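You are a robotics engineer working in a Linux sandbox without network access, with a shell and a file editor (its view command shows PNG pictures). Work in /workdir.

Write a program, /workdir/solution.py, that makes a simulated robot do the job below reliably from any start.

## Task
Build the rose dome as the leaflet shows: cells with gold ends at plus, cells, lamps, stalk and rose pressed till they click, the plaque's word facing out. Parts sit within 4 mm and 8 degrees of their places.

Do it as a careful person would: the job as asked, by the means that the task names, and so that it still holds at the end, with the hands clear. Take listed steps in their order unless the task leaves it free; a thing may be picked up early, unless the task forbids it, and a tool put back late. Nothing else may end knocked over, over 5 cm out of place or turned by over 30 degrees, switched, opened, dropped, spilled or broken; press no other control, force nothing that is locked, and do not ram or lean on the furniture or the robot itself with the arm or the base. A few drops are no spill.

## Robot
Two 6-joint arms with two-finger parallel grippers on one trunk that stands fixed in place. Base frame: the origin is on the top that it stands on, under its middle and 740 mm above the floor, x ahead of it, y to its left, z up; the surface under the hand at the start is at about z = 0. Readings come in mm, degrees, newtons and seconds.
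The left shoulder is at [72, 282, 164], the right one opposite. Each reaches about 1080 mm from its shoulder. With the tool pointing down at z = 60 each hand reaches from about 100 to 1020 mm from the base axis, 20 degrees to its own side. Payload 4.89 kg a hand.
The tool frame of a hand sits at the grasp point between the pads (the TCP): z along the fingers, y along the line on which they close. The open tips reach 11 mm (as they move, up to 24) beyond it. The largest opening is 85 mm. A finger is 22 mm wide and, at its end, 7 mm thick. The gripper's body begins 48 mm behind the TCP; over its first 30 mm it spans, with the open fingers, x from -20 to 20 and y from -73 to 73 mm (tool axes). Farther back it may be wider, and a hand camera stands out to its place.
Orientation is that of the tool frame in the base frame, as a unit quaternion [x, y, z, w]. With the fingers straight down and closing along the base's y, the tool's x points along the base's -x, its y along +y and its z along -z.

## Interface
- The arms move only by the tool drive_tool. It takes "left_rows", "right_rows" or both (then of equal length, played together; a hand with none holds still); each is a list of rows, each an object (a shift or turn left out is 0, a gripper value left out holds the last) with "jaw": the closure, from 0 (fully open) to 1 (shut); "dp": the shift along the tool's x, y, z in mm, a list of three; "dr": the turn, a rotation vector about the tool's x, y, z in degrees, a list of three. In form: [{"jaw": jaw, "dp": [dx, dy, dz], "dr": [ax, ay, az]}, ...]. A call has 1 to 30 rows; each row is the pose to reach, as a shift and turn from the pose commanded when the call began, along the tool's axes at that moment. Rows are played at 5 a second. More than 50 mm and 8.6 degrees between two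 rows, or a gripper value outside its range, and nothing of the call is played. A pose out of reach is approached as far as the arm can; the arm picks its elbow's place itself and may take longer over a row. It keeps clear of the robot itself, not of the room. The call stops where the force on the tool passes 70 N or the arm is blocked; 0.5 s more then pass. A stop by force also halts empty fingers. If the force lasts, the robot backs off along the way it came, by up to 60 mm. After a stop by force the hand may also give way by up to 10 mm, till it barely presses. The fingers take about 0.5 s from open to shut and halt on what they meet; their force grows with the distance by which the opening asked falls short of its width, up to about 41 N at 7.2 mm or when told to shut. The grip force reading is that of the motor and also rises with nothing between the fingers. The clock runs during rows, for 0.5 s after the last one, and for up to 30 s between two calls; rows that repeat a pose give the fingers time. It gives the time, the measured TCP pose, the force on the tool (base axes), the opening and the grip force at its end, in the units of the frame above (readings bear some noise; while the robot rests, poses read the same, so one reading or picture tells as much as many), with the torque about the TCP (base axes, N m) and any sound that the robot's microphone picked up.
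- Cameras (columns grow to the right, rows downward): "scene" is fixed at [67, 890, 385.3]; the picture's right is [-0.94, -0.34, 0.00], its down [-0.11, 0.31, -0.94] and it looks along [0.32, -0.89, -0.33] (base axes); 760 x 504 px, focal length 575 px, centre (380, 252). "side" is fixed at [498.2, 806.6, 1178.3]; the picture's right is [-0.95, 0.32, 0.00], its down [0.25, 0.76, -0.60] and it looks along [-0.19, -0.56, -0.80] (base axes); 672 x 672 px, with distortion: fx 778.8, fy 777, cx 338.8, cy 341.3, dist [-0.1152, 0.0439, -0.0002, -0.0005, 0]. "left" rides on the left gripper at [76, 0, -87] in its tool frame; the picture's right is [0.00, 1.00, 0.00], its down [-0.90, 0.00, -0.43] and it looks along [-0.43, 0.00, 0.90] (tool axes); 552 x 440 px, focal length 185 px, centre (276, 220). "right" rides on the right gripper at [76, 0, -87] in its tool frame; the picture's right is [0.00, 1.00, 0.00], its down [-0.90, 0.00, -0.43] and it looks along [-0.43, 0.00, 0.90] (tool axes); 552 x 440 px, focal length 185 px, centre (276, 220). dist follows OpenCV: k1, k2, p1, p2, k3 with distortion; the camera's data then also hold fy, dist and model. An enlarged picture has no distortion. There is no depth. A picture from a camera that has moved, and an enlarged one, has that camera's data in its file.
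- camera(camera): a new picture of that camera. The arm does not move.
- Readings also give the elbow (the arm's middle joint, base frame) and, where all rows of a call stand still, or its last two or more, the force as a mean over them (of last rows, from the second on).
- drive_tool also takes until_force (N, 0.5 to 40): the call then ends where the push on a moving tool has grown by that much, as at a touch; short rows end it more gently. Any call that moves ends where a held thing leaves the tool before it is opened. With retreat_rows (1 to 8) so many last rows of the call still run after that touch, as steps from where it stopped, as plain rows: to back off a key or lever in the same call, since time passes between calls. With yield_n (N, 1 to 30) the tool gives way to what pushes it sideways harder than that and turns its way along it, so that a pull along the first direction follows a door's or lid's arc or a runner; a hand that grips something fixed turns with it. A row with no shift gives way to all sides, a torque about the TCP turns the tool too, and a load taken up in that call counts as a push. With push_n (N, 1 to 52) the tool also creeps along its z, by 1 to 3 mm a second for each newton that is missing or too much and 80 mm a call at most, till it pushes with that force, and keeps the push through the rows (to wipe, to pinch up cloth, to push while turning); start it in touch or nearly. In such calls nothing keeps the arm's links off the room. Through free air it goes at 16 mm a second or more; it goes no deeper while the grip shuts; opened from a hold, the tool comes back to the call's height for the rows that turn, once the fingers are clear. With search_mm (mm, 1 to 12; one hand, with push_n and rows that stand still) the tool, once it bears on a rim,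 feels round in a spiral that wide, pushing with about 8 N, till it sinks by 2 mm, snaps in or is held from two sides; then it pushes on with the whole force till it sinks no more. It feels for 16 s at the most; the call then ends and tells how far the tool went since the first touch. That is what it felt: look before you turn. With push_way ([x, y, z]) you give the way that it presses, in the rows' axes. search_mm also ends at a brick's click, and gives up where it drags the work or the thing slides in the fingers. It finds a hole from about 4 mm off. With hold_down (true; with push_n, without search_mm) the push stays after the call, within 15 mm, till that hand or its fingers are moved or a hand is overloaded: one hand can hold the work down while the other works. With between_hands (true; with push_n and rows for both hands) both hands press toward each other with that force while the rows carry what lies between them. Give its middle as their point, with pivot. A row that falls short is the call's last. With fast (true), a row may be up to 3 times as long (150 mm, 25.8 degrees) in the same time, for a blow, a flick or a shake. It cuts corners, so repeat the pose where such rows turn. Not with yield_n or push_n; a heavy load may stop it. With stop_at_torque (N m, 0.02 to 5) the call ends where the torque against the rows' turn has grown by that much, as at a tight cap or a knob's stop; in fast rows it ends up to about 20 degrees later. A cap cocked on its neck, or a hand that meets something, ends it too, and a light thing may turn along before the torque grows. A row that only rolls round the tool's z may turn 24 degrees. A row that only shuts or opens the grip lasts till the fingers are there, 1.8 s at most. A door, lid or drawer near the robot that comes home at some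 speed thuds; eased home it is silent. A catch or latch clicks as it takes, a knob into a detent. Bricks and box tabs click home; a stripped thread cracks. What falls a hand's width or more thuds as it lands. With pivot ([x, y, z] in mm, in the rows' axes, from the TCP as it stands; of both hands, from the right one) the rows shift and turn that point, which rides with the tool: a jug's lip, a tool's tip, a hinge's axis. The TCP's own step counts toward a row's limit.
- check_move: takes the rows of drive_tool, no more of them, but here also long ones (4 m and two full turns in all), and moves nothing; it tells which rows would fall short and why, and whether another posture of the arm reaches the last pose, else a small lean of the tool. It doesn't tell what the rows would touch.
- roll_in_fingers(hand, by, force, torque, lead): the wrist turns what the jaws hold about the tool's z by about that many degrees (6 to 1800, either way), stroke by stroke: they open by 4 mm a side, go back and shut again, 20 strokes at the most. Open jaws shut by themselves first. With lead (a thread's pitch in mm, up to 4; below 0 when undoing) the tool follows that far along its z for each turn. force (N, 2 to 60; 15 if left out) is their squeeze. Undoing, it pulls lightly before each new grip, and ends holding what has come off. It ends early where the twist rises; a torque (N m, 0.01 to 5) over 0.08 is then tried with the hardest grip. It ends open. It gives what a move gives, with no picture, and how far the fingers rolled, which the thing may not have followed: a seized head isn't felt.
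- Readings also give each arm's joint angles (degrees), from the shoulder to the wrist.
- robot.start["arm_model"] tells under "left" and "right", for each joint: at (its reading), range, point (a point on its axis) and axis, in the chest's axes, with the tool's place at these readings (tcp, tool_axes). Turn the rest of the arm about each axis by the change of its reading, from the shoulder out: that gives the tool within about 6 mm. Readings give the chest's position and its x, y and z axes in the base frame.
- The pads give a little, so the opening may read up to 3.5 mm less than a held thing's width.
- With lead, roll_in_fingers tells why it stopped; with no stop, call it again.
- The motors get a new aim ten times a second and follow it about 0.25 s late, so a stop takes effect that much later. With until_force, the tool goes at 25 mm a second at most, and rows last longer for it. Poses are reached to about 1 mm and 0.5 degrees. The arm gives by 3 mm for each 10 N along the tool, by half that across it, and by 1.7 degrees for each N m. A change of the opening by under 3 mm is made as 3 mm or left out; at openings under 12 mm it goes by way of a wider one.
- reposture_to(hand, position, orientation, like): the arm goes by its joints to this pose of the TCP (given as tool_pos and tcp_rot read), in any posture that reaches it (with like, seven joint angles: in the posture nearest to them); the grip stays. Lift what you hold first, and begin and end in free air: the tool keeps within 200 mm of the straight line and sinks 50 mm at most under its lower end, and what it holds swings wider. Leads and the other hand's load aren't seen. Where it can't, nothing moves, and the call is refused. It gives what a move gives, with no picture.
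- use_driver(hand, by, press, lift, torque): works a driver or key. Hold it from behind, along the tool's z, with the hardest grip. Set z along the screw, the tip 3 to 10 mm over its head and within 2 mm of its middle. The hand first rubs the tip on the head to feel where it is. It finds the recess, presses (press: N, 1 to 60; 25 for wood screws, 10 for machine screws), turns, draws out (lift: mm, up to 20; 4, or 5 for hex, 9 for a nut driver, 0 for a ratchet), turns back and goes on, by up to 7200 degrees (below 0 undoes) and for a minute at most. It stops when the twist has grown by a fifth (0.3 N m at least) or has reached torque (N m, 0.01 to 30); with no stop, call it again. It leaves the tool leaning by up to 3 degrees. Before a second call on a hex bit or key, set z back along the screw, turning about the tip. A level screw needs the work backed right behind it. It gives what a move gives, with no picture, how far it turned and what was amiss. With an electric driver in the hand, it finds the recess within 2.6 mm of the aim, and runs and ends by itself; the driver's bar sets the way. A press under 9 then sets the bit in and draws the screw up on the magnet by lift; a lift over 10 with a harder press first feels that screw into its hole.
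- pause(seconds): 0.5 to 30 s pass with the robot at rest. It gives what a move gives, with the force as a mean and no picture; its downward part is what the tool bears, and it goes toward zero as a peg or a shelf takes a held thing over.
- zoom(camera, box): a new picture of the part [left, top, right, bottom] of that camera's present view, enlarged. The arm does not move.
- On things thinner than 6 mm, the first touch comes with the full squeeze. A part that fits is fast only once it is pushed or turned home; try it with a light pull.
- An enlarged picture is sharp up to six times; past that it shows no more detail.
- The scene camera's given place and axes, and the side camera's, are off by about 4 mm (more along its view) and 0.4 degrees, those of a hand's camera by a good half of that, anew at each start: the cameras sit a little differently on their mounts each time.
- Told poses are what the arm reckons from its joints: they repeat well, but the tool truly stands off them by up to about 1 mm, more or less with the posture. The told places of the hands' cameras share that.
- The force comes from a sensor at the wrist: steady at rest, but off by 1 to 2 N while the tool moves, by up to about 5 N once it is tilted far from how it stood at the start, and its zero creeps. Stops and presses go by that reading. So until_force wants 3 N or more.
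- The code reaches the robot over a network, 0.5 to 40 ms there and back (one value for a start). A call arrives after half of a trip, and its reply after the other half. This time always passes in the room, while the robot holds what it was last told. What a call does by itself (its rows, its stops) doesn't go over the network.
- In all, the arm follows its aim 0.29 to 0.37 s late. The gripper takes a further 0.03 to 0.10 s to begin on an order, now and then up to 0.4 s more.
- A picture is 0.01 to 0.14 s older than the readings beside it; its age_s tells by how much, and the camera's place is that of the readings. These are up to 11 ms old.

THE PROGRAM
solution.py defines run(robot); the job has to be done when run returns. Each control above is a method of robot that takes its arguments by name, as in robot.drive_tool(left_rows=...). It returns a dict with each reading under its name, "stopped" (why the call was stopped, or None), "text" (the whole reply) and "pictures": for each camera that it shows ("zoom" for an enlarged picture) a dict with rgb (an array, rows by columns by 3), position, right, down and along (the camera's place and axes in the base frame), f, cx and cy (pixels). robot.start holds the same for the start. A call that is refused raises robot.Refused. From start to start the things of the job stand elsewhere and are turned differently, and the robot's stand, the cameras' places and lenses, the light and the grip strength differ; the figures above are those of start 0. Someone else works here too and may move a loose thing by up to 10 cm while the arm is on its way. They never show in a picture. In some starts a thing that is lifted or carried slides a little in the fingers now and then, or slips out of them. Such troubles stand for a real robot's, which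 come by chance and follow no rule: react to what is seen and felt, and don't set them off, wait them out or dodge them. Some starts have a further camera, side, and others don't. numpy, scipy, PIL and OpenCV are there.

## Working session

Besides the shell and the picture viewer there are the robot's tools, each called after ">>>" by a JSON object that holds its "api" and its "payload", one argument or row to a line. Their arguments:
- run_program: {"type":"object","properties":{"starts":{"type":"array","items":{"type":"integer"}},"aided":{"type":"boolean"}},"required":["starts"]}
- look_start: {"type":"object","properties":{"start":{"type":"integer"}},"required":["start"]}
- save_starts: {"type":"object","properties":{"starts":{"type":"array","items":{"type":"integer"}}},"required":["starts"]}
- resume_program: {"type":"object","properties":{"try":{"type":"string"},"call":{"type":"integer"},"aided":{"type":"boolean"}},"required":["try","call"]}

Start 0 reads:
time: 0.0
left_tool_pos: [665.2, 336.6, 283.5]
left_tcp_rot: [0.0, 1.0, 0.0, 0.0]
left_contact_force: [0.0, 0.0, 0.0]
left_ft_torque: [0.0, 0.0, 0.0]
left_width: 85.1
left_finger_force: 0.1
left_joint angles: [-4.8, 14.6, 0.0, 82.7, 97.3, 90.0, -4.9]
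left_elbow: [167.0, 421.9, 575.1]
right_tool_pos: [508.9, -236.3, 301.0]
right_tcp_rot: [0.0, 1.0, 0.0, 0.0]
right_contact_force: [0.0, 0.0, 0.0]
right_ft_torque: [0.0, 0.0, 0.0]
right_width: 85.1
right_finger_force: 0.0
right_joint angles: [6.2, -3.2, 0.0, 99.8, 96.6, 90.0, 6.2]
right_elbow: [35.9, -416.1, 588.0]
chest position: [-0.1, -0.1, 164.0]
chest axes: [[1.0, 0.0, 0.0], [0.0, 1.0, 0.0], [0.0, 0.0, 1.0]]
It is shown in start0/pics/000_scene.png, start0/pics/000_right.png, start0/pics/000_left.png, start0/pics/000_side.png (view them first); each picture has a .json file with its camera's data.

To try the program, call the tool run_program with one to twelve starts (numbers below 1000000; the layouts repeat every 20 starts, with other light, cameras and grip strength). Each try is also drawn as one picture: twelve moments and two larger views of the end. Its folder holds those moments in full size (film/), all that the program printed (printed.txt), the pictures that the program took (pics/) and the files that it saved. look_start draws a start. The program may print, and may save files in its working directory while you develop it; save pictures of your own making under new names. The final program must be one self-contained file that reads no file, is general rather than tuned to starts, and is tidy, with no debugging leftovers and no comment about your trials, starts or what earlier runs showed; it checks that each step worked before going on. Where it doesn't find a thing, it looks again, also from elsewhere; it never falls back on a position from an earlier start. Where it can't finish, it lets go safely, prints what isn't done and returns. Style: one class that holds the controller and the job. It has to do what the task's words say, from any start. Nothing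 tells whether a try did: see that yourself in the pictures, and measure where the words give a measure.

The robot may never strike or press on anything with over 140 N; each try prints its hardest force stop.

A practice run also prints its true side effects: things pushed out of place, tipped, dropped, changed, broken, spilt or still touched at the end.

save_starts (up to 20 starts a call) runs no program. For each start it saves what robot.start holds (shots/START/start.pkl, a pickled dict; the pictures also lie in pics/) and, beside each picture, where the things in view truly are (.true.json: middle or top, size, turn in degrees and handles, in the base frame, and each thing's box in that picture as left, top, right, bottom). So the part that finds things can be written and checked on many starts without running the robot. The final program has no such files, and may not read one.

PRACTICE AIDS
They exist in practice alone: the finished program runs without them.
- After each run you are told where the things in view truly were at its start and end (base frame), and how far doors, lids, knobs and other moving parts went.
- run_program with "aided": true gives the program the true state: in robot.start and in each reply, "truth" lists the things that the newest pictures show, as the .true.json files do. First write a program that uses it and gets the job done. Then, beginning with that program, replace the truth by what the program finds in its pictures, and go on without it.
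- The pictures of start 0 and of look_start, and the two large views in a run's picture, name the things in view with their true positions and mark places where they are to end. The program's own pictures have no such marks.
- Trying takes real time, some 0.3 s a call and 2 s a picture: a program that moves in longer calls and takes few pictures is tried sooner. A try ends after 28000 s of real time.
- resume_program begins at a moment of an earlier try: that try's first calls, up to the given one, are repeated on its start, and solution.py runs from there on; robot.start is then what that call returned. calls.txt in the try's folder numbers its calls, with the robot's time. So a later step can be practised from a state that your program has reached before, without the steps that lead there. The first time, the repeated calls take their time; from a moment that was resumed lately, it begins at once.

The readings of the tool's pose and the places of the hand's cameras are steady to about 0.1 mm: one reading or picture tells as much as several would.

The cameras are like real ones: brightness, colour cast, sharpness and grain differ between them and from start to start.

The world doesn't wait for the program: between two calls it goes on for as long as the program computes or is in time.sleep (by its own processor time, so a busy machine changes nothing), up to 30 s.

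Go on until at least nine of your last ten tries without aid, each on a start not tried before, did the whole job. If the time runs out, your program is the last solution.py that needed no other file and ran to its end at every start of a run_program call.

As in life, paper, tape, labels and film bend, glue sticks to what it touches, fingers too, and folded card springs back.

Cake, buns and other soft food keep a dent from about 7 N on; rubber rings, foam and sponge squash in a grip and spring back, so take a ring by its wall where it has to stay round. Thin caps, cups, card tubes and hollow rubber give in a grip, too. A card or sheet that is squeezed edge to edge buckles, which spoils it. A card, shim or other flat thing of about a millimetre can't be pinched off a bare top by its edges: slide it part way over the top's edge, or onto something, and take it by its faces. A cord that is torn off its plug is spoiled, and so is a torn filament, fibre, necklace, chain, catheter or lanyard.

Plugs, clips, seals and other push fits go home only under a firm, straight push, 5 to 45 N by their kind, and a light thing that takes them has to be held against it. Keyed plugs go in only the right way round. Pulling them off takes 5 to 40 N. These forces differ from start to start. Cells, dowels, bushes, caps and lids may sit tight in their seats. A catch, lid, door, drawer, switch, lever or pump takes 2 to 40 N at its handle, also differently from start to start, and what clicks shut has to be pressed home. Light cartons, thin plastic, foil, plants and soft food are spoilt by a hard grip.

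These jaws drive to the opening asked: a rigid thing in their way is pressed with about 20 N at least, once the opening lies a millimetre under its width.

```bash
cd /workdir; ls -laR . | head -50; cat start0/pics/*.json | head -150; nproc; free -g; python3 -c "import cv2, scipy, numpy; print(cv2.__version__, scipy.__version__, numpy.__version__)"; pip list 2>/dev/null
```

```text
.:
total 16
drwxr-xr-x  4 agent agent 4096 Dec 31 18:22 .
drwxr-xr-x 22 root  root  4096 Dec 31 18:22 ..
drwxr-xr-x  2 agent agent 4096 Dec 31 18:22 pics
drwxr-xr-x  3 agent agent 4096 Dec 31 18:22 start0

./pics:
total 8
drwxr-xr-x 2 agent agent 4096 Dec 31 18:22 .
drwxr-xr-x 4 agent agent 4096 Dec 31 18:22 ..

./start0:
total 12
drwxr-xr-x 3 agent agent 4096 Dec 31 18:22 .
drwxr-xr-x 4 agent agent 4096 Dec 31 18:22 ..
drwxr-xr-x 2 agent agent 4096 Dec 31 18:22 pics

./start0/pics:
total 1944
drwxr-xr-x 2 agent agent   4096 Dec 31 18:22 .
drwxr-xr-x 3 agent agent   4096 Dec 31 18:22 ..
-rw-r--r-- 1 agent agent    190 Jan  1  1970 000_left.json
-rw-r--r-- 1 agent agent 325432 Jan  1  1970 000_left.png
-rw-r--r-- 1 agent agent    193 Jan  1  1970 000_right.json
-rw-r--r-- 1 agent agent 360272 Jan  1  1970 000_right.png
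-rw-r--r-- 1 agent agent    195 Jan  1  1970 000_scene.json
-rw-r--r-- 1 agent agent 577231 Jan  1  1970 000_scene.png
-rw-r--r-- 1 agent agent    276 Jan  1  1970 000_side.json
-rw-r--r-- 1 agent agent 696786 Jan  1  1970 000_side.png
{"position": [589.9, 337.3, 371.7], "right": [0.0002, 1.0, 0.0012], "down": [0.9027, -0.0007, 0.4302], "along": [0.4302, 0.001, -0.9027], "f": 185.0, "cx": 276.0, "cy": 220.0, "age_s": 0.04}{"position": [433.6, -236.7, 388.0], "right": [-0.0008, 1.0, 0.0011], "down": [0.9022, 0.0003, 0.4313], "along": [0.4313, 0.0013, -0.9022], "f": 185.0, "cx": 276.0, "cy": 220.0, "age_s": 0.022}{"position": [67.0, 890.0, 385.3], "right": [-0.9413, -0.3376, 0.0], "down": [-0.1106, 0.3084, -0.9448], "along": [0.3189, -0.8893, -0.3276], "f": 575.4, "cx": 380.0, "cy": 252.0, "age_s": 0.044}{"position": [498.2, 806.6, 1178.3], "right": [-0.9485, 0.3169, 0.0], "down": [0.2546, 0.7622, -0.5952], "along": [-0.1886, -0.5645, -0.8036], "f": 778.8, "cx": 338.8, "cy": 341.3, "fy": 777.0, "dist": [-0.1152, 0.0439, -0.0002, -0.0005, 0], "model": "radial", "age_s": 0.022}2
               total        used        free      shared  buff/cache   available
Mem:               3           0           3           0           0           3
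Swap:              0           0           0
4.12.0 1.16.1 2.3.5
```

View /workdir/start0/pics/000_scene.png

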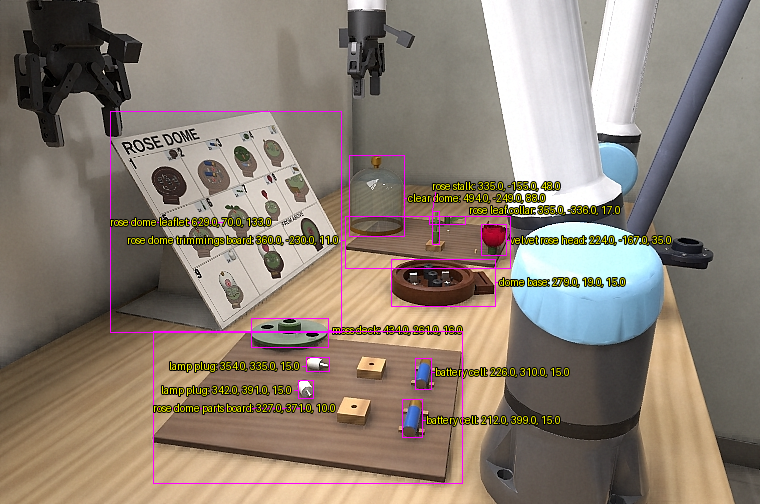

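View /workdir/start0/pics/000_side.png

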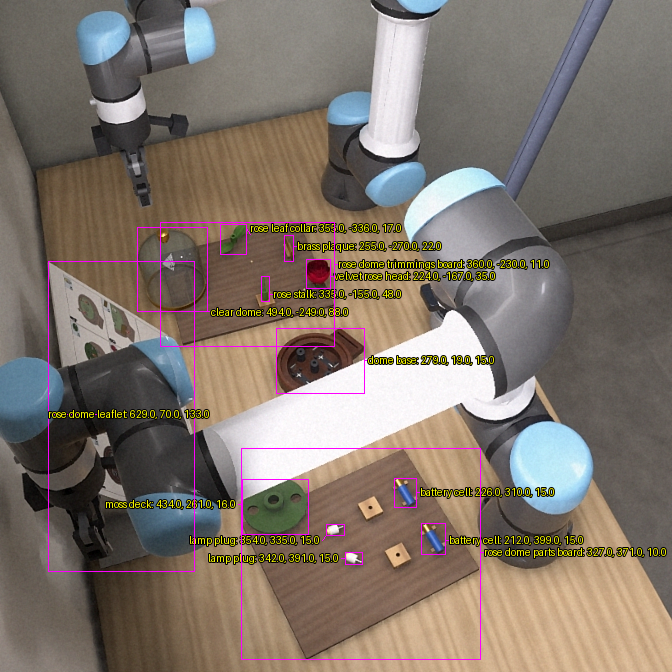

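View /workdir/start0/pics/000_left.png

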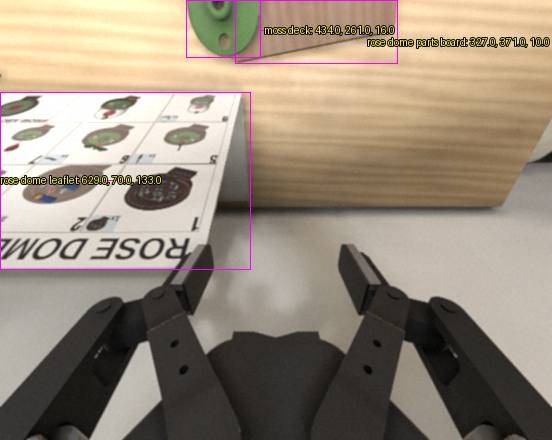

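View /workdir/start0/pics/000_right.png

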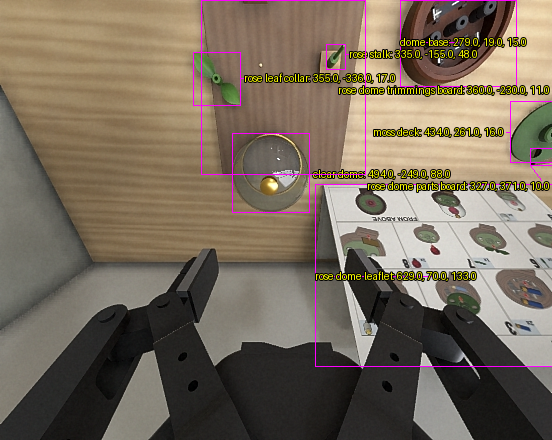

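>>> {"api": "save_starts", "payload": {
  "starts": [0,1,2,3,4,5,6,7,8,9,10,11,12,13,14,15,16,17,18,19]
}}

```text
shots/0: start.pkl, pics/000_scene.true.json, pics/000_right.true.json, pics/000_left.true.json, pics/000_side.true.json
shots/1: start.pkl, pics/000_scene.true.json, pics/000_right.true.json, pics/000_left.true.json, pics/000_side.true.json
shots/2: start.pkl, pics/000_scene.true.json, pics/000_right.true.json, pics/000_left.true.json, pics/000_side.true.json
shots/3: start.pkl, pics/000_scene.true.json, pics/000_right.true.json, pics/000_left.true.json, pics/000_side.true.json
shots/4: start.pkl, pics/000_scene.true.json, pics/000_right.true.json, pics/000_left.true.json, pics/000_side.true.json
shots/5: start.pkl, pics/000_scene.true.json, pics/000_right.true.json, pics/000_left.true.json, pics/000_side.true.json
shots/6: start.pkl, pics/000_scene.true.json, pics/000_right.true.json, pics/000_left.true.json, pics/000_side.true.json
shots/7: start.pkl, pics/000_scene.true.json, pics/000_right.true.json, pics/000_left.true.json, pics/000_side.true.json
shots/8: start.pkl, pics/000_scene.true.json, pics/000_right.true.json, pics/000_left.true.json, pics/000_side.true.json
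shots/9: start.pkl, pics/000_scene.true.json, pics/000_right.true.json, pics/000_left.true.json, pics/000_side.true.json
shots/10: start.pkl, pics/000_scene.true.json, pics/000_right.true.json, pics/000_left.true.json, pics/000_side.true.json
shots/11: start.pkl, pics/000_scene.true.json, pics/000_right.true.json, pics/000_left.true.json, pics/000_side.true.json
shots/12: start.pkl, pics/000_scene.true.json, pics/000_right.true.json, pics/000_left.true.json, pics/000_side.true.json
shots/13: start.pkl, pics/000_scene.true.json, pics/000_right.true.json, pics/000_left.true.json, pics/000_side.true.json
shots/14: start.pkl, pics/000_scene.true.json, pics/000_right.true.json, pics/000_left.true.json, pics/000_side.true.json
shots/15: start.pkl, pics/000_scene.true.json, pics/000_right.true.json, pics/000_left.true.json, pics/000_side.true.json
shots/16: start.pkl, pics/000_scene.true.json, pics/000_right.true.json, pics/000_left.true.json, pics/000_side.true.json
shots/17: start.pkl, pics/000_scene.true.json, pics/000_right.true.json, pics/000_left.true.json, pics/000_side.true.json
shots/18: start.pkl, pics/000_scene.true.json, pics/000_right.true.json, pics/000_left.true.json, pics/000_side.true.json
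shots/19: start.pkl, pics/000_scene.true.json, pics/000_right.true.json, pics/000_left.true.json, pics/000_side.true.json
```

```bash
cd /workdir; ls -R shots | head -40; cat shots/0/pics/*scene*.true.json; echo; cat shots/0/pics/*side*.true.json
```

```text
shots:
0
1
10
11
12
13
14
15
16
17
18
19
2
3
4
5
6
7
8
9

shots/0:
pics
start.pkl

shots/0/pics:
000_left.json
000_left.png
000_left.true.json
000_right.json
000_right.png
000_right.true.json
000_scene.json
000_scene.png
000_scene.true.json
000_side.json
000_side.png
000_side.true.json

{"time_s": 0.0, "things": [{"name": "dome base", "centre": [279.0, 19.0, 15.0], "size": [140.0, 167.0, 30.0], "yaw": -63.0, "tilt": 0, "foot_top_z": [0.0, 30.0], "box": [391, 259, 495, 306]}, {"name": "moss deck", "centre": [434.0, 261.0, 16.0], "size": [104.0, 106.0, 18.0], "yaw": -2.0, "tilt": 8, "foot_top_z": [-1.0, 34.0], "box": [251, 318, 328, 347]}, {"name": "rose leaf collar", "centre": [355.0, -336.0, 17.0], "size": [96.0, 26.0, 17.0], "yaw": -135.0, "tilt": 0, "foot_top_z": [8.0, 25.0], "box": [429, 216, 465, 224]}, {"name": "brass plaque", "centre": [255.0, -270.0, 22.0], "size": [50.0, 2.0, 28.0], "yaw": -90.0, "tilt": 0, "foot_top_z": [8.0, 36.0]}, {"name": "clear dome", "centre": [494.0, -249.0, 88.0], "size": [118.0, 118.0, 160.0], "yaw": -31.0, "tilt": 0, "foot_top_z": [8.0, 168.0], "box": [349, 155, 404, 236]}, {"name": "battery cell", "centre": [212.0, 399.0, 15.0], "size": [50.0, 14.0, 14.0], "yaw": -81.0, "tilt": 11, "foot_top_z": [7.0, 23.0], "box": [402, 399, 422, 437]}, {"name": "battery cell", "centre": [226.0, 310.0, 15.0], "size": [50.0, 14.0, 14.0], "yaw": -81.0, "tilt": 11, "foot_top_z": [7.0, 23.0], "box": [415, 358, 431, 389]}, {"name": "lamp plug", "centre": [342.0, 391.0, 15.0], "size": [14.0, 14.0, 29.0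], "yaw": 46.0, "tilt": 90, "foot_top_z": [8.0, 22.0], "box": [298, 380, 313, 398]}, {"name": "lamp plug", "centre": [354.0, 335.0, 15.0], "size": [14.0, 14.0, 29.0], "yaw": 91.0, "tilt": 90, "foot_top_z": [8.0, 22.0], "box": [306, 357, 329, 371]}, {"name": "rose stalk", "centre": [335.0, -155.0, 48.0], "size": [13.0, 13.0, 76.0], "yaw": -90.0, "tilt": 0, "foot_top_z": [10.0, 86.0], "box": [432, 211, 439, 244]}, {"name": "velvet rose head", "centre": [224.0, -167.0, 35.0], "size": [50.0, 49.0, 53.0], "yaw": 142.0, "tilt": 0, "foot_top_z": [8.0, 61.0], "box": [481, 224, 506, 255]}, {"name": "rose dome trimmings board", "centre": [360.0, -230.0, 11.0], "size": [240.0, 300.0, 21.0], "yaw": -90.0, "tilt": 0, "foot_top_z": [0.0, 21.0], "box": [345, 216, 510, 268]}, {"name": "rose dome leaflet", "centre": [629.0, 70.0, 133.0], "size": [420.0, 193.0, 265.0], "yaw": -90.0, "tilt": 0, "foot_top_z": [0.0, 265.0], "box": [110, 111, 341, 332]}, {"name": "rose dome parts board", "centre": [327.0, 371.0, 10.0], "size": [240.0, 300.0, 20.0], "yaw": -81.0, "tilt": 0, "foot_top_z": [0.0, 20.0], "box": [153, 331, 462, 483]}]}
{"time_s": 0.0, "things": [{"name": "dome base", "centre": [279.0, 19.0, 15.0], "size": [140.0, 167.0, 30.0], "yaw": -63.0, "tilt": 0, "foot_top_z": [0.0, 30.0], "box": [276, 328, 364, 393]}, {"name": "moss deck", "centre": [434.0, 261.0, 16.0], "size": [104.0, 106.0, 18.0], "yaw": -2.0, "tilt": 8, "foot_top_z": [-1.0, 34.0], "box": [242, 479, 308, 534]}, {"name": "rose leaf collar", "centre": [355.0, -336.0, 17.0], "size": [96.0, 26.0, 17.0], "yaw": -135.0, "tilt": 0, "foot_top_z": [8.0, 25.0], "box": [220, 224, 246, 254]}, {"name": "brass plaque", "centre": [255.0, -270.0, 22.0], "size": [50.0, 2.0, 28.0], "yaw": -90.0, "tilt": 0, "foot_top_z": [8.0, 36.0], "box":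 [284, 235, 293, 261]}, {"name": "clear dome", "centre": [494.0, -249.0, 88.0], "size": [118.0, 118.0, 160.0], "yaw": -31.0, "tilt": 0, "foot_top_z": [8.0, 168.0], "box": [137, 227, 207, 311]}, {"name": "battery cell", "centre": [212.0, 399.0, 15.0], "size": [50.0, 14.0, 14.0], "yaw": -81.0, "tilt": 11, "foot_top_z": [7.0, 23.0], "box": [421, 523, 445, 554]}, {"name": "battery cell", "centre": [226.0, 310.0, 15.0], "size": [50.0, 14.0, 14.0], "yaw": -81.0, "tilt": 11, "foot_top_z": [7.0, 23.0], "box": [394, 478, 416, 507]}, {"name": "lamp plug", "centre": [342.0, 391.0, 15.0], "size": [14.0, 14.0, 29.0], "yaw": 46.0, "tilt": 90, "foot_top_z": [8.0, 22.0], "box": [345, 552, 362, 564]}, {"name": "lamp plug", "centre": [354.0, 335.0, 15.0], "size": [14.0, 14.0, 29.0], "yaw": 91.0, "tilt": 90, "foot_top_z": [8.0, 22.0], "box": [326, 524, 344, 535]}, {"name": "rose stalk", "centre": [335.0, -155.0, 48.0], "size": [13.0, 13.0, 76.0], "yaw": -90.0, "tilt": 0, "foot_top_z": [10.0, 86.0], "box": [261, 276, 269, 301]}, {"name": "velvet rose head", "centre": [224.0, -167.0, 35.0], "size": [50.0, 49.0, 53.0], "yaw": 142.0, "tilt": 0, "foot_top_z": [8.0, 61.0], "box": [306, 259, 330, 288]}, {"name": "rose dome trimmings board", "centre": [360.0, -230.0, 11.0], "size": [240.0, 300.0, 21.0], "yaw": -90.0, "tilt": 0, "foot_top_z": [0.0, 21.0], "box": [160, 222, 334, 346]}, {"name": "rose dome leaflet", "centre": [629.0, 70.0, 133.0], "size": [420.0, 193.0, 265.0], "yaw": -90.0, "tilt": 0, "foot_top_z": [0.0, 265.0], "box": [48, 261, 194, 571]}, {"name": "rose dome parts board", "centre": [327.0, 371.0, 10.0], "size": [240.0, 300.0, 20.0], "yaw": -81.0, "tilt": 0, "foot_top_z": [0.0, 20.0], "box": [241, 448, 480, 659]}]}
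```

```bash
cd /workdir; cat > tools_dump.py <<'E'
import json,glob,pickle
for s in range(20):
    th={}
    for f in sorted(glob.glob(f'shots/{s}/pics/*.true.json')):
        for t in json.load(open(f))['things']:
            th[(t['name'],tuple(t['centre']))]=t
    print('---',s)
    for k,t in sorted(th.items()):
        print('  ',t['name'],t['centre'],t['size'],t['yaw'],t['tilt'],t['foot_top_z'], [k for k in t if k not in ('name','centre','size','yaw','tilt','foot_top_z','box')])
E
python3 tools_dump.py | head -160; python3 -c "
import pickle
d=pickle.load(open('shots/0/start.pkl','rb'))
for k,v in d.items():
    if k!='pictures': print(k,repr(v))
print({k:list(v) for k,v in d['pictures'].items()})
"
```

```text
--- 0
   battery cell [212.0, 399.0, 15.0] [50.0, 14.0, 14.0] -81.0 11 [7.0, 23.0] []
   battery cell [226.0, 310.0, 15.0] [50.0, 14.0, 14.0] -81.0 11 [7.0, 23.0] []
   brass plaque [255.0, -270.0, 22.0] [50.0, 2.0, 28.0] -90.0 0 [8.0, 36.0] []
   clear dome [494.0, -249.0, 88.0] [118.0, 118.0, 160.0] -31.0 0 [8.0, 168.0] []
   dome base [279.0, 19.0, 15.0] [140.0, 167.0, 30.0] -63.0 0 [0.0, 30.0] []
   lamp plug [342.0, 391.0, 15.0] [14.0, 14.0, 29.0] 46.0 90 [8.0, 22.0] []
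   lamp plug [354.0, 335.0, 15.0] [14.0, 14.0, 29.0] 91.0 90 [8.0, 22.0] []
   moss deck [434.0, 261.0, 16.0] [104.0, 106.0, 18.0] -2.0 8 [-1.0, 34.0] []
   rose dome leaflet [629.0, 70.0, 133.0] [420.0, 193.0, 265.0] -90.0 0 [0.0, 265.0] []
   rose dome parts board [327.0, 371.0, 10.0] [240.0, 300.0, 20.0] -81.0 0 [0.0, 20.0] []
   rose dome trimmings board [360.0, -230.0, 11.0] [240.0, 300.0, 21.0] -90.0 0 [0.0, 21.0] []
   rose leaf collar [355.0, -336.0, 17.0] [96.0, 26.0, 17.0] -135.0 0 [8.0, 25.0] []
   rose stalk [335.0, -155.0, 48.0] [13.0, 13.0, 76.0] -90.0 0 [10.0, 86.0] []
   velvet rose head [224.0, -167.0, 35.0] [50.0, 49.0, 53.0] 142.0 0 [8.0, 61.0] []
--- 1
   battery cell [246.0, 320.0, 15.0] [50.0, 14.0, 14.0] -96.0 11 [7.0, 23.0] []
   battery cell [256.0, 410.0, 15.0] [50.0, 14.0, 14.0] -96.0 11 [7.0, 23.0] []
   clear dome [471.0, -268.0, 88.0] [118.0, 118.0, 160.0] -132.0 0 [8.0, 168.0] []
   dome base [354.0, 51.0, 15.0] [140.0, 167.0, 30.0] 114.0 0 [0.0, 30.0] []
   lamp plug [337.0, 262.0, 15.0] [14.0, 14.0, 29.0] 119.0 90 [8.0, 22.0] []
   lamp plug [356.0, 414.0, 15.0] [14.0, 14.0, 29.0] -137.0 90 [8.0, 22.0] []
   moss deck [514.0, 370.0, 17.0] [104.0, 106.0, 18.0] -87.0 9 [-1.0, 35.0] []
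   rose dome leaflet [640.0, 66.0, 133.0] [420.0, 193.0, 265.0] -89.0 0 [0.0, 265.0] []
   rose dome parts board [359.0, 353.0, 10.0] [240.0, 300.0, 20.0] -96.0 0 [0.0, 20.0] []
   rose dome trimmings board [369.0, -228.0, 11.0] [240.0, 300.0, 21.0] -92.0 0 [0.0, 21.0] []
   rose leaf collar [343.0, -262.0, 17.0] [96.0, 26.0, 17.0] -92.0 0 [8.0, 25.0] []
   rose stalk [346.0, -152.0, 48.0] [13.0, 13.0, 76.0] -92.0 0 [10.0, 86.0] []
   velvet rose head [126.0, -207.0, 27.0] [50.0, 49.0, 53.0] -137.0 0 [0.0, 53.0] []
--- 2
   battery cell [263.0, 338.0, 15.0] [50.0, 14.0, 14.0] -90.0 11 [7.0, 23.0] []
   battery cell [263.0, 428.0, 15.0] [50.0, 14.0, 14.0] -90.0 11 [7.0, 23.0] []
   brass plaque [255.0, -220.0, 22.0] [50.0, 2.0, 28.0] -90.0 0 [8.0, 36.0] []
   clear dome [432.0, -133.0, 88.0] [118.0, 118.0, 160.0] 170.0 0 [8.0, 168.0] []
   dome base [279.0, 108.0, 15.0] [140.0, 167.0, 30.0] -100.0 0 [0.0, 30.0] []
   lamp plug [402.0, 527.0, 7.0] [14.0, 14.0, 29.0] 110.0 90 [-2.0, 16.0] []
   lamp plug [455.0, 241.0, 7.0] [14.0, 14.0, 29.0] -178.0 90 [0.0, 14.0] []
   moss deck [503.0, 457.0, 17.0] [104.0, 106.0, 18.0] 136.0 0 [8.0, 26.0] []
   rose dome leaflet [636.0, 57.0, 133.0] [420.0, 193.0, 265.0] -90.0 0 [0.0, 265.0] []
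   rose dome parts board [372.0, 383.0, 10.0] [240.0, 300.0, 20.0] -90.0 0 [0.0, 20.0] []
   rose dome trimmings board [360.0, -180.0, 11.0] [240.0, 300.0, 21.0] -90.0 0 [0.0, 21.0] []
   rose leaf collar [317.0, -308.0, 9.0] [96.0, 26.0, 17.0] -179.0 9 [-3.0, 22.0] []
   rose stalk [335.0, -105.0, 48.0] [13.0, 13.0, 76.0] -90.0 0 [10.0, 86.0] []
   velvet rose head [118.0, -61.0, 27.0] [50.0, 49.0, 53.0] 104.0 0 [0.0, 53.0] []
--- 3
   battery cell [231.0, 354.0, 15.0] [50.0, 14.0, 14.0] -100.0 11 [7.0, 23.0] []
   battery cell [246.0, 443.0, 15.0] [50.0, 14.0, 14.0] -100.0 11 [7.0, 23.0] []
   brass plaque [255.0, -270.0, 22.0] [50.0, 2.0, 28.0] -90.0 0 [8.0, 36.0] []
   clear dome [434.0, -309.0, 88.0] [118.0, 118.0, 160.0] 9.0 0 [8.0, 168.0] []
   dome base [265.0, 89.0, 15.0] [140.0, 167.0, 30.0] 36.0 0 [0.0, 30.0] []
   lamp plug [294.0, 465.0, 15.0] [14.0, 14.0, 29.0] 38.0 90 [8.0, 22.0] []
   lamp plug [359.0, 393.0, 15.0] [14.0, 14.0, 29.0] 66.0 90 [8.0, 22.0] []
   moss deck [431.0, 309.0, 17.0] [104.0, 106.0, 18.0] -177.0 0 [8.0, 26.0] []
   rose dome leaflet [632.0, -10.0, 133.0] [420.0, 193.0, 265.0] -88.0 0 [0.0, 265.0] []
   rose dome parts board [346.0, 380.0, 10.0] [240.0, 300.0, 20.0] -100.0 0 [0.0, 20.0] []
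   rose dome trimmings board [360.0, -230.0, 11.0] [240.0, 300.0, 21.0] -90.0 0 [0.0, 21.0] []
   rose leaf collar [291.0, -288.0, 17.0] [96.0, 26.0, 17.0] -99.0 0 [8.0, 25.0] []
   rose stalk [335.0, -155.0, 48.0] [13.0, 13.0, 76.0] -90.0 0 [10.0, 86.0] []
   velvet rose head [182.0, -210.0, 27.0] [50.0, 49.0, 53.0] -63.0 0 [0.0, 53.0] []
--- 4
   battery cell [251.0, 295.0, 15.0] [50.0, 14.0, 14.0] -90.0 11 [7.0, 23.0] []
   battery cell [251.0, 385.0, 15.0] [50.0, 14.0, 14.0] -90.0 11 [7.0, 23.0] []
   brass plaque [221.0, -262.0, 22.0] [50.0, 2.0, 28.0] -92.0 0 [8.0, 36.0] []
   clear dome [423.0, -248.0, 88.0] [118.0, 118.0, 160.0] 176.0 0 [8.0, 168.0] []
   dome base [255.0, 84.0, 15.0] [140.0, 167.0, 30.0] -84.0 0 [0.0, 30.0] []
   lamp plug [282.0, 400.0, 15.0] [14.0, 14.0, 29.0] -117.0 90 [8.0, 22.0] []
   lamp plug [512.0, 279.0, 15.0] [14.0, 14.0, 29.0] -121.0 90 [8.0, 22.0] []
   moss deck [401.0, 447.0, 17.0] [104.0, 106.0, 18.0] 27.0 0 [8.0, 26.0] []
   rose dome leaflet [630.0, 33.0, 133.0] [420.0, 193.0, 265.0] -90.0 0 [0.0, 265.0] []
   rose dome parts board [360.0, 340.0, 10.0] [240.0, 300.0, 20.0] -90.0 0 [0.0, 20.0] []
   rose dome trimmings board [327.0, -225.0, 11.0] [240.0, 300.0, 21.0] -92.0 0 [0.0, 21.0] []
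   rose leaf collar [291.0, -349.0, 15.0] [96.0, 26.0, 17.0] 113.0 20 [-10.0, 40.0] []
   rose stalk [305.0, -149.0, 48.0] [13.0, 13.0, 76.0] -92.0 0 [10.0, 86.0] []
   velvet rose head [221.0, -182.0, 35.0] [50.0, 49.0, 53.0] -40.0 0 [8.0, 61.0] []
--- 5
   battery cell [204.0, 191.0, 15.0] [50.0, 14.0, 14.0] -92.0 11 [7.0, 23.0] []
   battery cell [208.0, 281.0, 15.0] [50.0, 14.0, 14.0] -92.0 11 [7.0, 23.0] []
   brass plaque [205.0, -370.0, 22.0] [50.0, 2.0, 28.0] -90.0 0 [8.0, 36.0] []
   clear dome [450.0, -379.0, 88.0] [118.0, 118.0, 160.0] 6.0 0 [8.0, 168.0] []
   dome base [326.0, -58.0, 15.0] [140.0, 167.0, 30.0] 113.0 0 [0.0, 30.0] []
   lamp plug [245.0, 333.0, 15.0] [14.0, 14.0, 29.0] 66.0 90 [8.0, 22.0] []
   lamp plug [398.0, 151.0, 15.0] [14.0, 14.0, 29.0] -47.0 90 [8.0, 22.0] []
   moss deck [414.0, 320.0, 17.0] [104.0, 106.0, 18.0] -6.0 0 [8.0, 26.0] []
   rose dome leaflet [585.0, -45.0, 133.0] [420.0, 193.0, 265.0] -90.0 0 [0.0, 265.0] []
   rose dome parts board [314.0, 232.0, 10.0] [240.0, 300.0, 20.0] -92.0 0 [0.0, 20.0] []
   rose dome trimmings board [310.0, -330.0, 11.0] [240.0, 300.0, 21.0] -90.0 0 [0.0, 21.0] []
   rose leaf collar [285.0, -365.0, 17.0] [96.0, 26.0, 17.0] -90.0 0 [8.0, 25.0] []
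   rose stalk [285.0, -255.0, 48.0] [13.0, 13.0, 76.0] -90.0 0 [10.0, 86.0] []
   velvet rose head [103.0, -229.0, 27.0] [50.0, 49.0, 53.0] 83.0 0 [0.0, 53.0] []
--- 6
   battery cell [205.0, 206.0, 15.0] [50.0, 14.0, 14.0] -93.0 11 [7.0, 23.0] []
   battery cell [210.0, 296.0, 15.0] [50.0, 14.0, 14.0] -93.0 11 [7.0, 23.0] []
   brass plaque [214.0, -368.0, 22.0] [50.0, 2.0, 28.0] -91.0 0 [8.0, 36.0] []
   clear dome [446.0, -374.0, 88.0] [118.0, 118.0, 160.0] 159.0 0 [8.0, 168.0] []
   dome base [290.0, -11.0, 15.0] [140.0, 167.0, 30.0] 8.0 0 [0.0, 30.0] []
   lamp plug [267.0, 144.0, 15.0] [14.0, 14.0, 29.0] 51.0 90 [8.0, 22.0] []
   lamp plug [287.0, 344.0, 15.0] [14.0, 14.0, 29.0] 102.0 90 [8.0, 22.0] []
   moss deck [395.0, 337.0, 17.0] [104.0, 106.0, 18.0] -108.0 0 [8.0, 26.0] []
   rose dome leaflet [591.0, -42.0, 133.0] [420.0, 193.0, 265.0] -89.0 0 [0.0, 265.0] []
   rose dome trimmings board [319.0, -330.0, 11.0] [240.0, 300.0, 21.0] -91.0 0 [0.0, 21.0] []
   rose leaf collar [258.0, -466.0, 10.0] [96.0, 26.0, 17.0] 164.0 57 [-6.0, 26.0] []
   rose stalk [296.0, -255.0, 48.0] [13.0, 13.0, 76.0] -91.0 0 [10.0, 86.0] []
   velvet rose head [134.0, -238.0, 27.0] [50.0, 49.0, 53.0] -105.0 0 [0.0, 53.0] []
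--- 7
   battery cell [251.0, 245.0, 15.0] [50.0, 14.0, 14.0] -90.0 11 [7.0, 23.0] []
   battery cell [251.0, 335.0, 15.0] [50.0, 14.0, 14.0] -90.0 11 [7.0, 23.0] []
   brass plaque [249.0, -309.0, 22.0] [50.0, 2.0, 28.0] -90.0 0 [8.0, 36.0] []
   clear dome [440.0, -249.0, 88.0] [118.0, 118.0, 160.0] -109.0 0 [8.0, 168.0] []
   dome base [306.0, 0.0, 15.0] [140.0, 167.0, 30.0] 58.0 0 [0.0, 30.0] []
   lamp plug [312.0, 202.0, 15.0] [14.0, 14.0, 29.0] -164.0 90 [8.0, 22.0] []
   lamp plug [512.0, 214.0, 15.0] [14.0, 14.0, 29.0] -105.0 90 [8.0, 22.0] []
   moss deck [489.0, 360.0, 17.0] [104.0, 106.0, 18.0] 158.0 0 [8.0, 26.0] []
   rose dome leaflet [635.0, 5.0, 133.0] [420.0, 193.0, 265.0] -90.0 0 [0.0, 265.0] []
   rose dome parts board [360.0, 290.0, 10.0] [240.0, 300.0, 20.0] -90.0 0 [0.0, 20.0] []
   rose dome trimmings board [354.0, -270.0, 11.0] [240.0, 300.0, 21.0] -90.0 0 [0.0, 21.0] []
   rose leaf collar [310.0, -313.0, 17.0] [96.0, 26.0, 17.0] -112.0 0 [8.0, 25.0] []
   rose stalk [329.0, -195.0, 48.0] [13.0, 13.0, 76.0] -90.0 0 [10.0, 86.0] []
   velvet rose head [217.0, -189.0, 35.0] [50.0, 49.0, 53.0] 111.0 0 [8.0, 61.0] []
--- 8
   battery cell [239.0, 321.0, 15.0] [50.0, 14.0, 14.0] -98.0 11 [7.0, 23.0] []
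   battery cell [252.0, 410.0, 15.0] [50.0, 14.0, 14.0] -98.0 11 [7.0, 23.0] []
   brass plaque [250.0, -288.0, 22.0] [50.0, 2.0, 28.0] -84.0 0 [8.0, 36.0] []
   clear dome [427.0, -187.0, 88.0] [118.0, 118.0, 160.0] 79.0 0 [8.0, 168.0] []
   dome base [371.0, 34.0, 15.0] [140.0, 167.0, 30.0] -151.0 0 [0.0, 30.0] []
   lamp plug [324.0, 196.0, 7.0] [14.0, 14.0, 29.0] -170.0 90 [-2.0, 16.0] []
   lamp plug [341.0, 254.0, 15.0] [14.0, 14.0, 29.0] 84.0 90 [8.0, 22.0] []
   moss deck [400.0, 458.0, 17.0] [104.0, 106.0, 18.0] -98.0 0 [8.0, 26.0] []
   rose dome leaflet [635.0, 55.0, 133.0] [420.0, 193.0, 265.0] -90.0 0 [0.0, 265.0] []
   rose dome parts board [353.0, 350.0, 10.0] [240.0, 300.0, 20.0] -98.0 0 [0.0, 20.0] []
   rose dome trimmings board [350.0, -237.0, 11.0] [240.0, 300.0, 21.0] -84.0 0 [0.0, 21.0] []
   rose leaf collar [285.0, -358.0, 17.0] [96.0, 26.0, 17.0] 36.0 0 [8.0, 25.0] []
   rose stalk [318.0, -165.0, 48.0] [13.0, 13.0, 76.0] -84.0 0 [10.0, 86.0] []
   velvet rose head [201.0, -204.0, 35.0] [50.0, 49.0, 53.0] -177.0 0 [8.0, 61.0] []
--- 9
   battery cell [212.0, 407.0, 15.0] [50.0, 14.0, 14.0] -81.0 11 [7.0, 23.0] []
   battery cell [226.0, 318.0, 15.0] [50.0, 14.0, 14.0] -81.0 11 [7.0, 23.0] []
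   brass plaque [259.0, -220.0, 22.0] [50.0, 2.0, 28.0] -90.0 0 [8.0, 36.0] []
   clear dome [477.0, -195.0, 88.0] [118.0, 118.0, 160.0] -12.0 0 [8.0, 168.0] []
   dome base [321.0, 94.0, 15.0] [140.0, 167.0, 30.0] 178.0 0 [0.0, 30.0] []
   lamp plug [352.0, 266.0, 15.0] [14.0, 14.0, 29.0] 48.0 90 [8.0, 22.0] []
   lamp plug [483.0, 338.0, 15.0] [14.0, 14.0, 29.0] 163.0 90 [8.0, 22.0] []
   moss deck [365.0, 374.0, 17.0] [104.0, 106.0, 18.0] -173.0 0 [8.0, 26.0] []
   rose dome leaflet [635.0, 105.0, 133.0] [420.0, 193.0, 265.0] -90.0 0 [0.0, 265.0] []
   rose dome parts board [327.0, 379.0, 10.0] [240.0, 300.0, 20.0] -81.0 0 [0.0, 20.0] []
   rose dome trimmings board [364.0, -180.0, 11.0] [240.0, 300.0, 21.0] -90.0 0 [0.0, 21.0] []
   rose leaf collar [437.0, -81.0, 17.0] [96.0, 26.0, 17.0] -17.0 0 [8.0, 25.0] []
   rose stalk [339.0, -105.0, 48.0] [13.0, 13.0, 76.0] -90.0 0 [10.0, 86.0] []
   velvet rose head [95.0, -63.0, 27.0] [50.0, 49.0, 53.0] 130.0 0 [0.0, 53.0] []
--- 10
   battery cell [209.0, 250.0, 15.0] [50.0, 14.0, 14.0] -91.0 11 [7.0, 23.0] []
   battery cell [211.0, 339.0, 15.0] [50.0, 14.0, 14.0] -91.0 11 [7.0, 23.0] []
   brass plaque [230.0, -305.0, 22.0] [50.0, 2.0, 28.0] -102.0 0 [8.0, 36.0] []
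   clear dome [429.0, -292.0, 88.0] [118.0, 118.0, 160.0] 5.0 0 [8.0, 168.0] []
   dome base [267.0, 10.0, 15.0] [140.0, 167.0, 30.0] -80.0 0 [0.0, 30.0] []
   lamp plug [329.0, 248.0, 15.0] [14.0, 14.0, 29.0] -71.0 90 [8.0, 22.0] []
   lamp plug [392.0, 257.0, 15.0] [14.0, 14.0, 29.0] 72.0 90 [8.0, 22.0] []
   moss deck [388.0, 341.0, 17.0] [104.0, 106.0, 18.0] -166.0 0 [8.0, 26.0] []
   rose dome leaflet [630.0, 34.0, 133.0] [420.0, 193.0, 265.0] -89.0 0 [0.0, 265.0] []
   rose dome parts board [319.0, 293.0, 10.0] [240.0, 300.0, 20.0] -91.0 0 [0.0, 20.0] []
   rose dome trimmings board [341.0, -287.0, 11.0] [240.0, 300.0, 21.0] -102.0 0 [0.0, 21.0] []
stopped None
text 'time: 0.0\nleft_tool_pos: [665.2, 336.6, 283.5]\nleft_tcp_rot: [0.0, 1.0, 0.0, 0.0]\nleft_contact_force: [0.0, 0.0, 0.0]\nleft_ft_torque: [0.0, 0.0, 0.0]\nleft_width: 85.1\nleft_finger_force: 0.1\nleft_joint angles: [-4.8, 14.6, 0.0, 82.7, 97.3, 90.0, -4.9]\nleft_elbow: [167.0, 421.9, 575.1]\nright_tool_pos: [508.9, -236.3, 301.0]\nright_tcp_rot: [0.0, 1.0, 0.0, 0.0]\nright_contact_force: [0.0, 0.0, 0.0]\nright_ft_torque: [0.0, 0.0, 0.0]\nright_width: 85.1\nright_finger_force: 0.0\nright_joint angles: [6.2, -3.2, 0.0, 99.8, 96.6, 90.0, 6.2]\nright_elbow: [35.9, -416.1, 588.0]\nchest position: [-0.1, -0.1, 164.0]\nchest axes: [[1.0, 0.0, 0.0], [0.0, 1.0, 0.0], [0.0, 0.0, 1.0]]'
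time 0.0
left_tool_pos [665.2, 336.6, 283.5]
left_tcp_rot [0.0, 1.0, 0.0, 0.0]
left_contact_force [0.0, 0.0, 0.0]
left_ft_torque [0.0, 0.0, 0.0]
left_width 85.1
left_finger_force 0.1
left_joint angles [-4.8, 14.6, 0.0, 82.7, 97.3, 90.0, -4.9]
left_elbow [167.0, 421.9, 575.1]
right_tool_pos [508.9, -236.3, 301.0]
right_tcp_rot [0.0, 1.0, 0.0, 0.0]
right_contact_force [0.0, 0.0, 0.0]
right_ft_torque [0.0, 0.0, 0.0]
right_width 85.1
right_finger_force 0.0
right_joint angles [6.2, -3.2, 0.0, 99.8, 96.6, 90.0, 6.2]
right_elbow [35.9, -416.1, 588.0]
chest position [-0.1, -0.1, 164.0]
chest axes [[1.0, 0.0, 0.0], [0.0, 1.0, 0.0], [0.0, 0.0, 1.0]]
arm_model {'left': {'at': [-4.84, 14.6, 0.0, 82.68, 97.26, 89.99, -4.87], 'range': [[-170.0, 170.0], [-95.0, 112.0], [0.0, 0.0], [2.0, 164.0], [-66.0, 273.0], [-170.0, 170.0], [-175.0, 175.0]], 'point': [[60.0, 420.0, 0.0], [71.7, 282.5, 0.0], [71.7, 282.5, 0.0], [167.4, 422.1, 411.3], [554.8, 454.9, 361.6], [565.5, 328.4, 361.6], [665.1, 336.8, 261.5]], 'axis': [[0.0, 0.0, -1.0], [-0.0844, 0.9964, 0.0], [0.0, 0.0, 0.0], [-0.0844, 0.9964, 0.0], [0.0844, -0.9964, 0.0], [0.9964, 0.0844, -0.0005], [0.0005, 0.0001, 1.0]], 'slides': [False, False, False, False, False, False, False], 'tcp': [665.1, 336.8, 119.5], 'tool_axes': [[-1.0, 0.0004, 0.0005], [0.0004, 1.0, -0.0001], [-0.0005, -0.0001, -1.0]]}, 'right': {'at': [6.23, -3.17, 0.0, 99.79, 96.65, 90.02, 6.2], 'range': [[-170.0, 170.0], [-95.0, 112.0], [0.0, 0.0], [2.0, 164.0], [-66.0, 273.0], [-170.0, 170.0], [-175.0, 175.0]], 'point': [[60.0, -420.0, 0.0], [45.0, -282.8, 0.0], [45.0, -282.8, 0.0], [35.9, -415.6, 424.4], [423.0, -373.4, 379.2], [409.2, -247.1, 379.2], [508.7, -236.3, 279.2]], 'axis': [[0.0, 0.0, 1.0], [-0.1085, 0.9941, 0.0], [0.0, 0.0, 0.0], [-0.1085, 0.9941, 0.0], [0.1085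, -0.9941, 0.0], [-0.9941, -0.1085, -0.0005], [0.0005, -0.0003, -1.0]], 'slides': [False, False, False, False, False, False, False], 'tcp': [508.7, -236.3, 137.2], 'tool_axes': [[-1.0, -0.0005, -0.0005], [-0.0005, 1.0, -0.0003], [0.0005, -0.0003, -1.0]]}}
{'scene': ['position', 'right', 'down', 'along', 'f', 'cx', 'cy', 'age_s', 'rgb'], 'right': ['position', 'right', 'down', 'along', 'f', 'cx', 'cy', 'age_s', 'rgb'], 'left': ['position', 'right', 'down', 'along', 'f', 'cx', 'cy', 'age_s', 'rgb'], 'side': ['position', 'right', 'down', 'along', 'f', 'cx', 'cy', 'fy', 'dist', 'model', 'age_s', 'rgb']}
```

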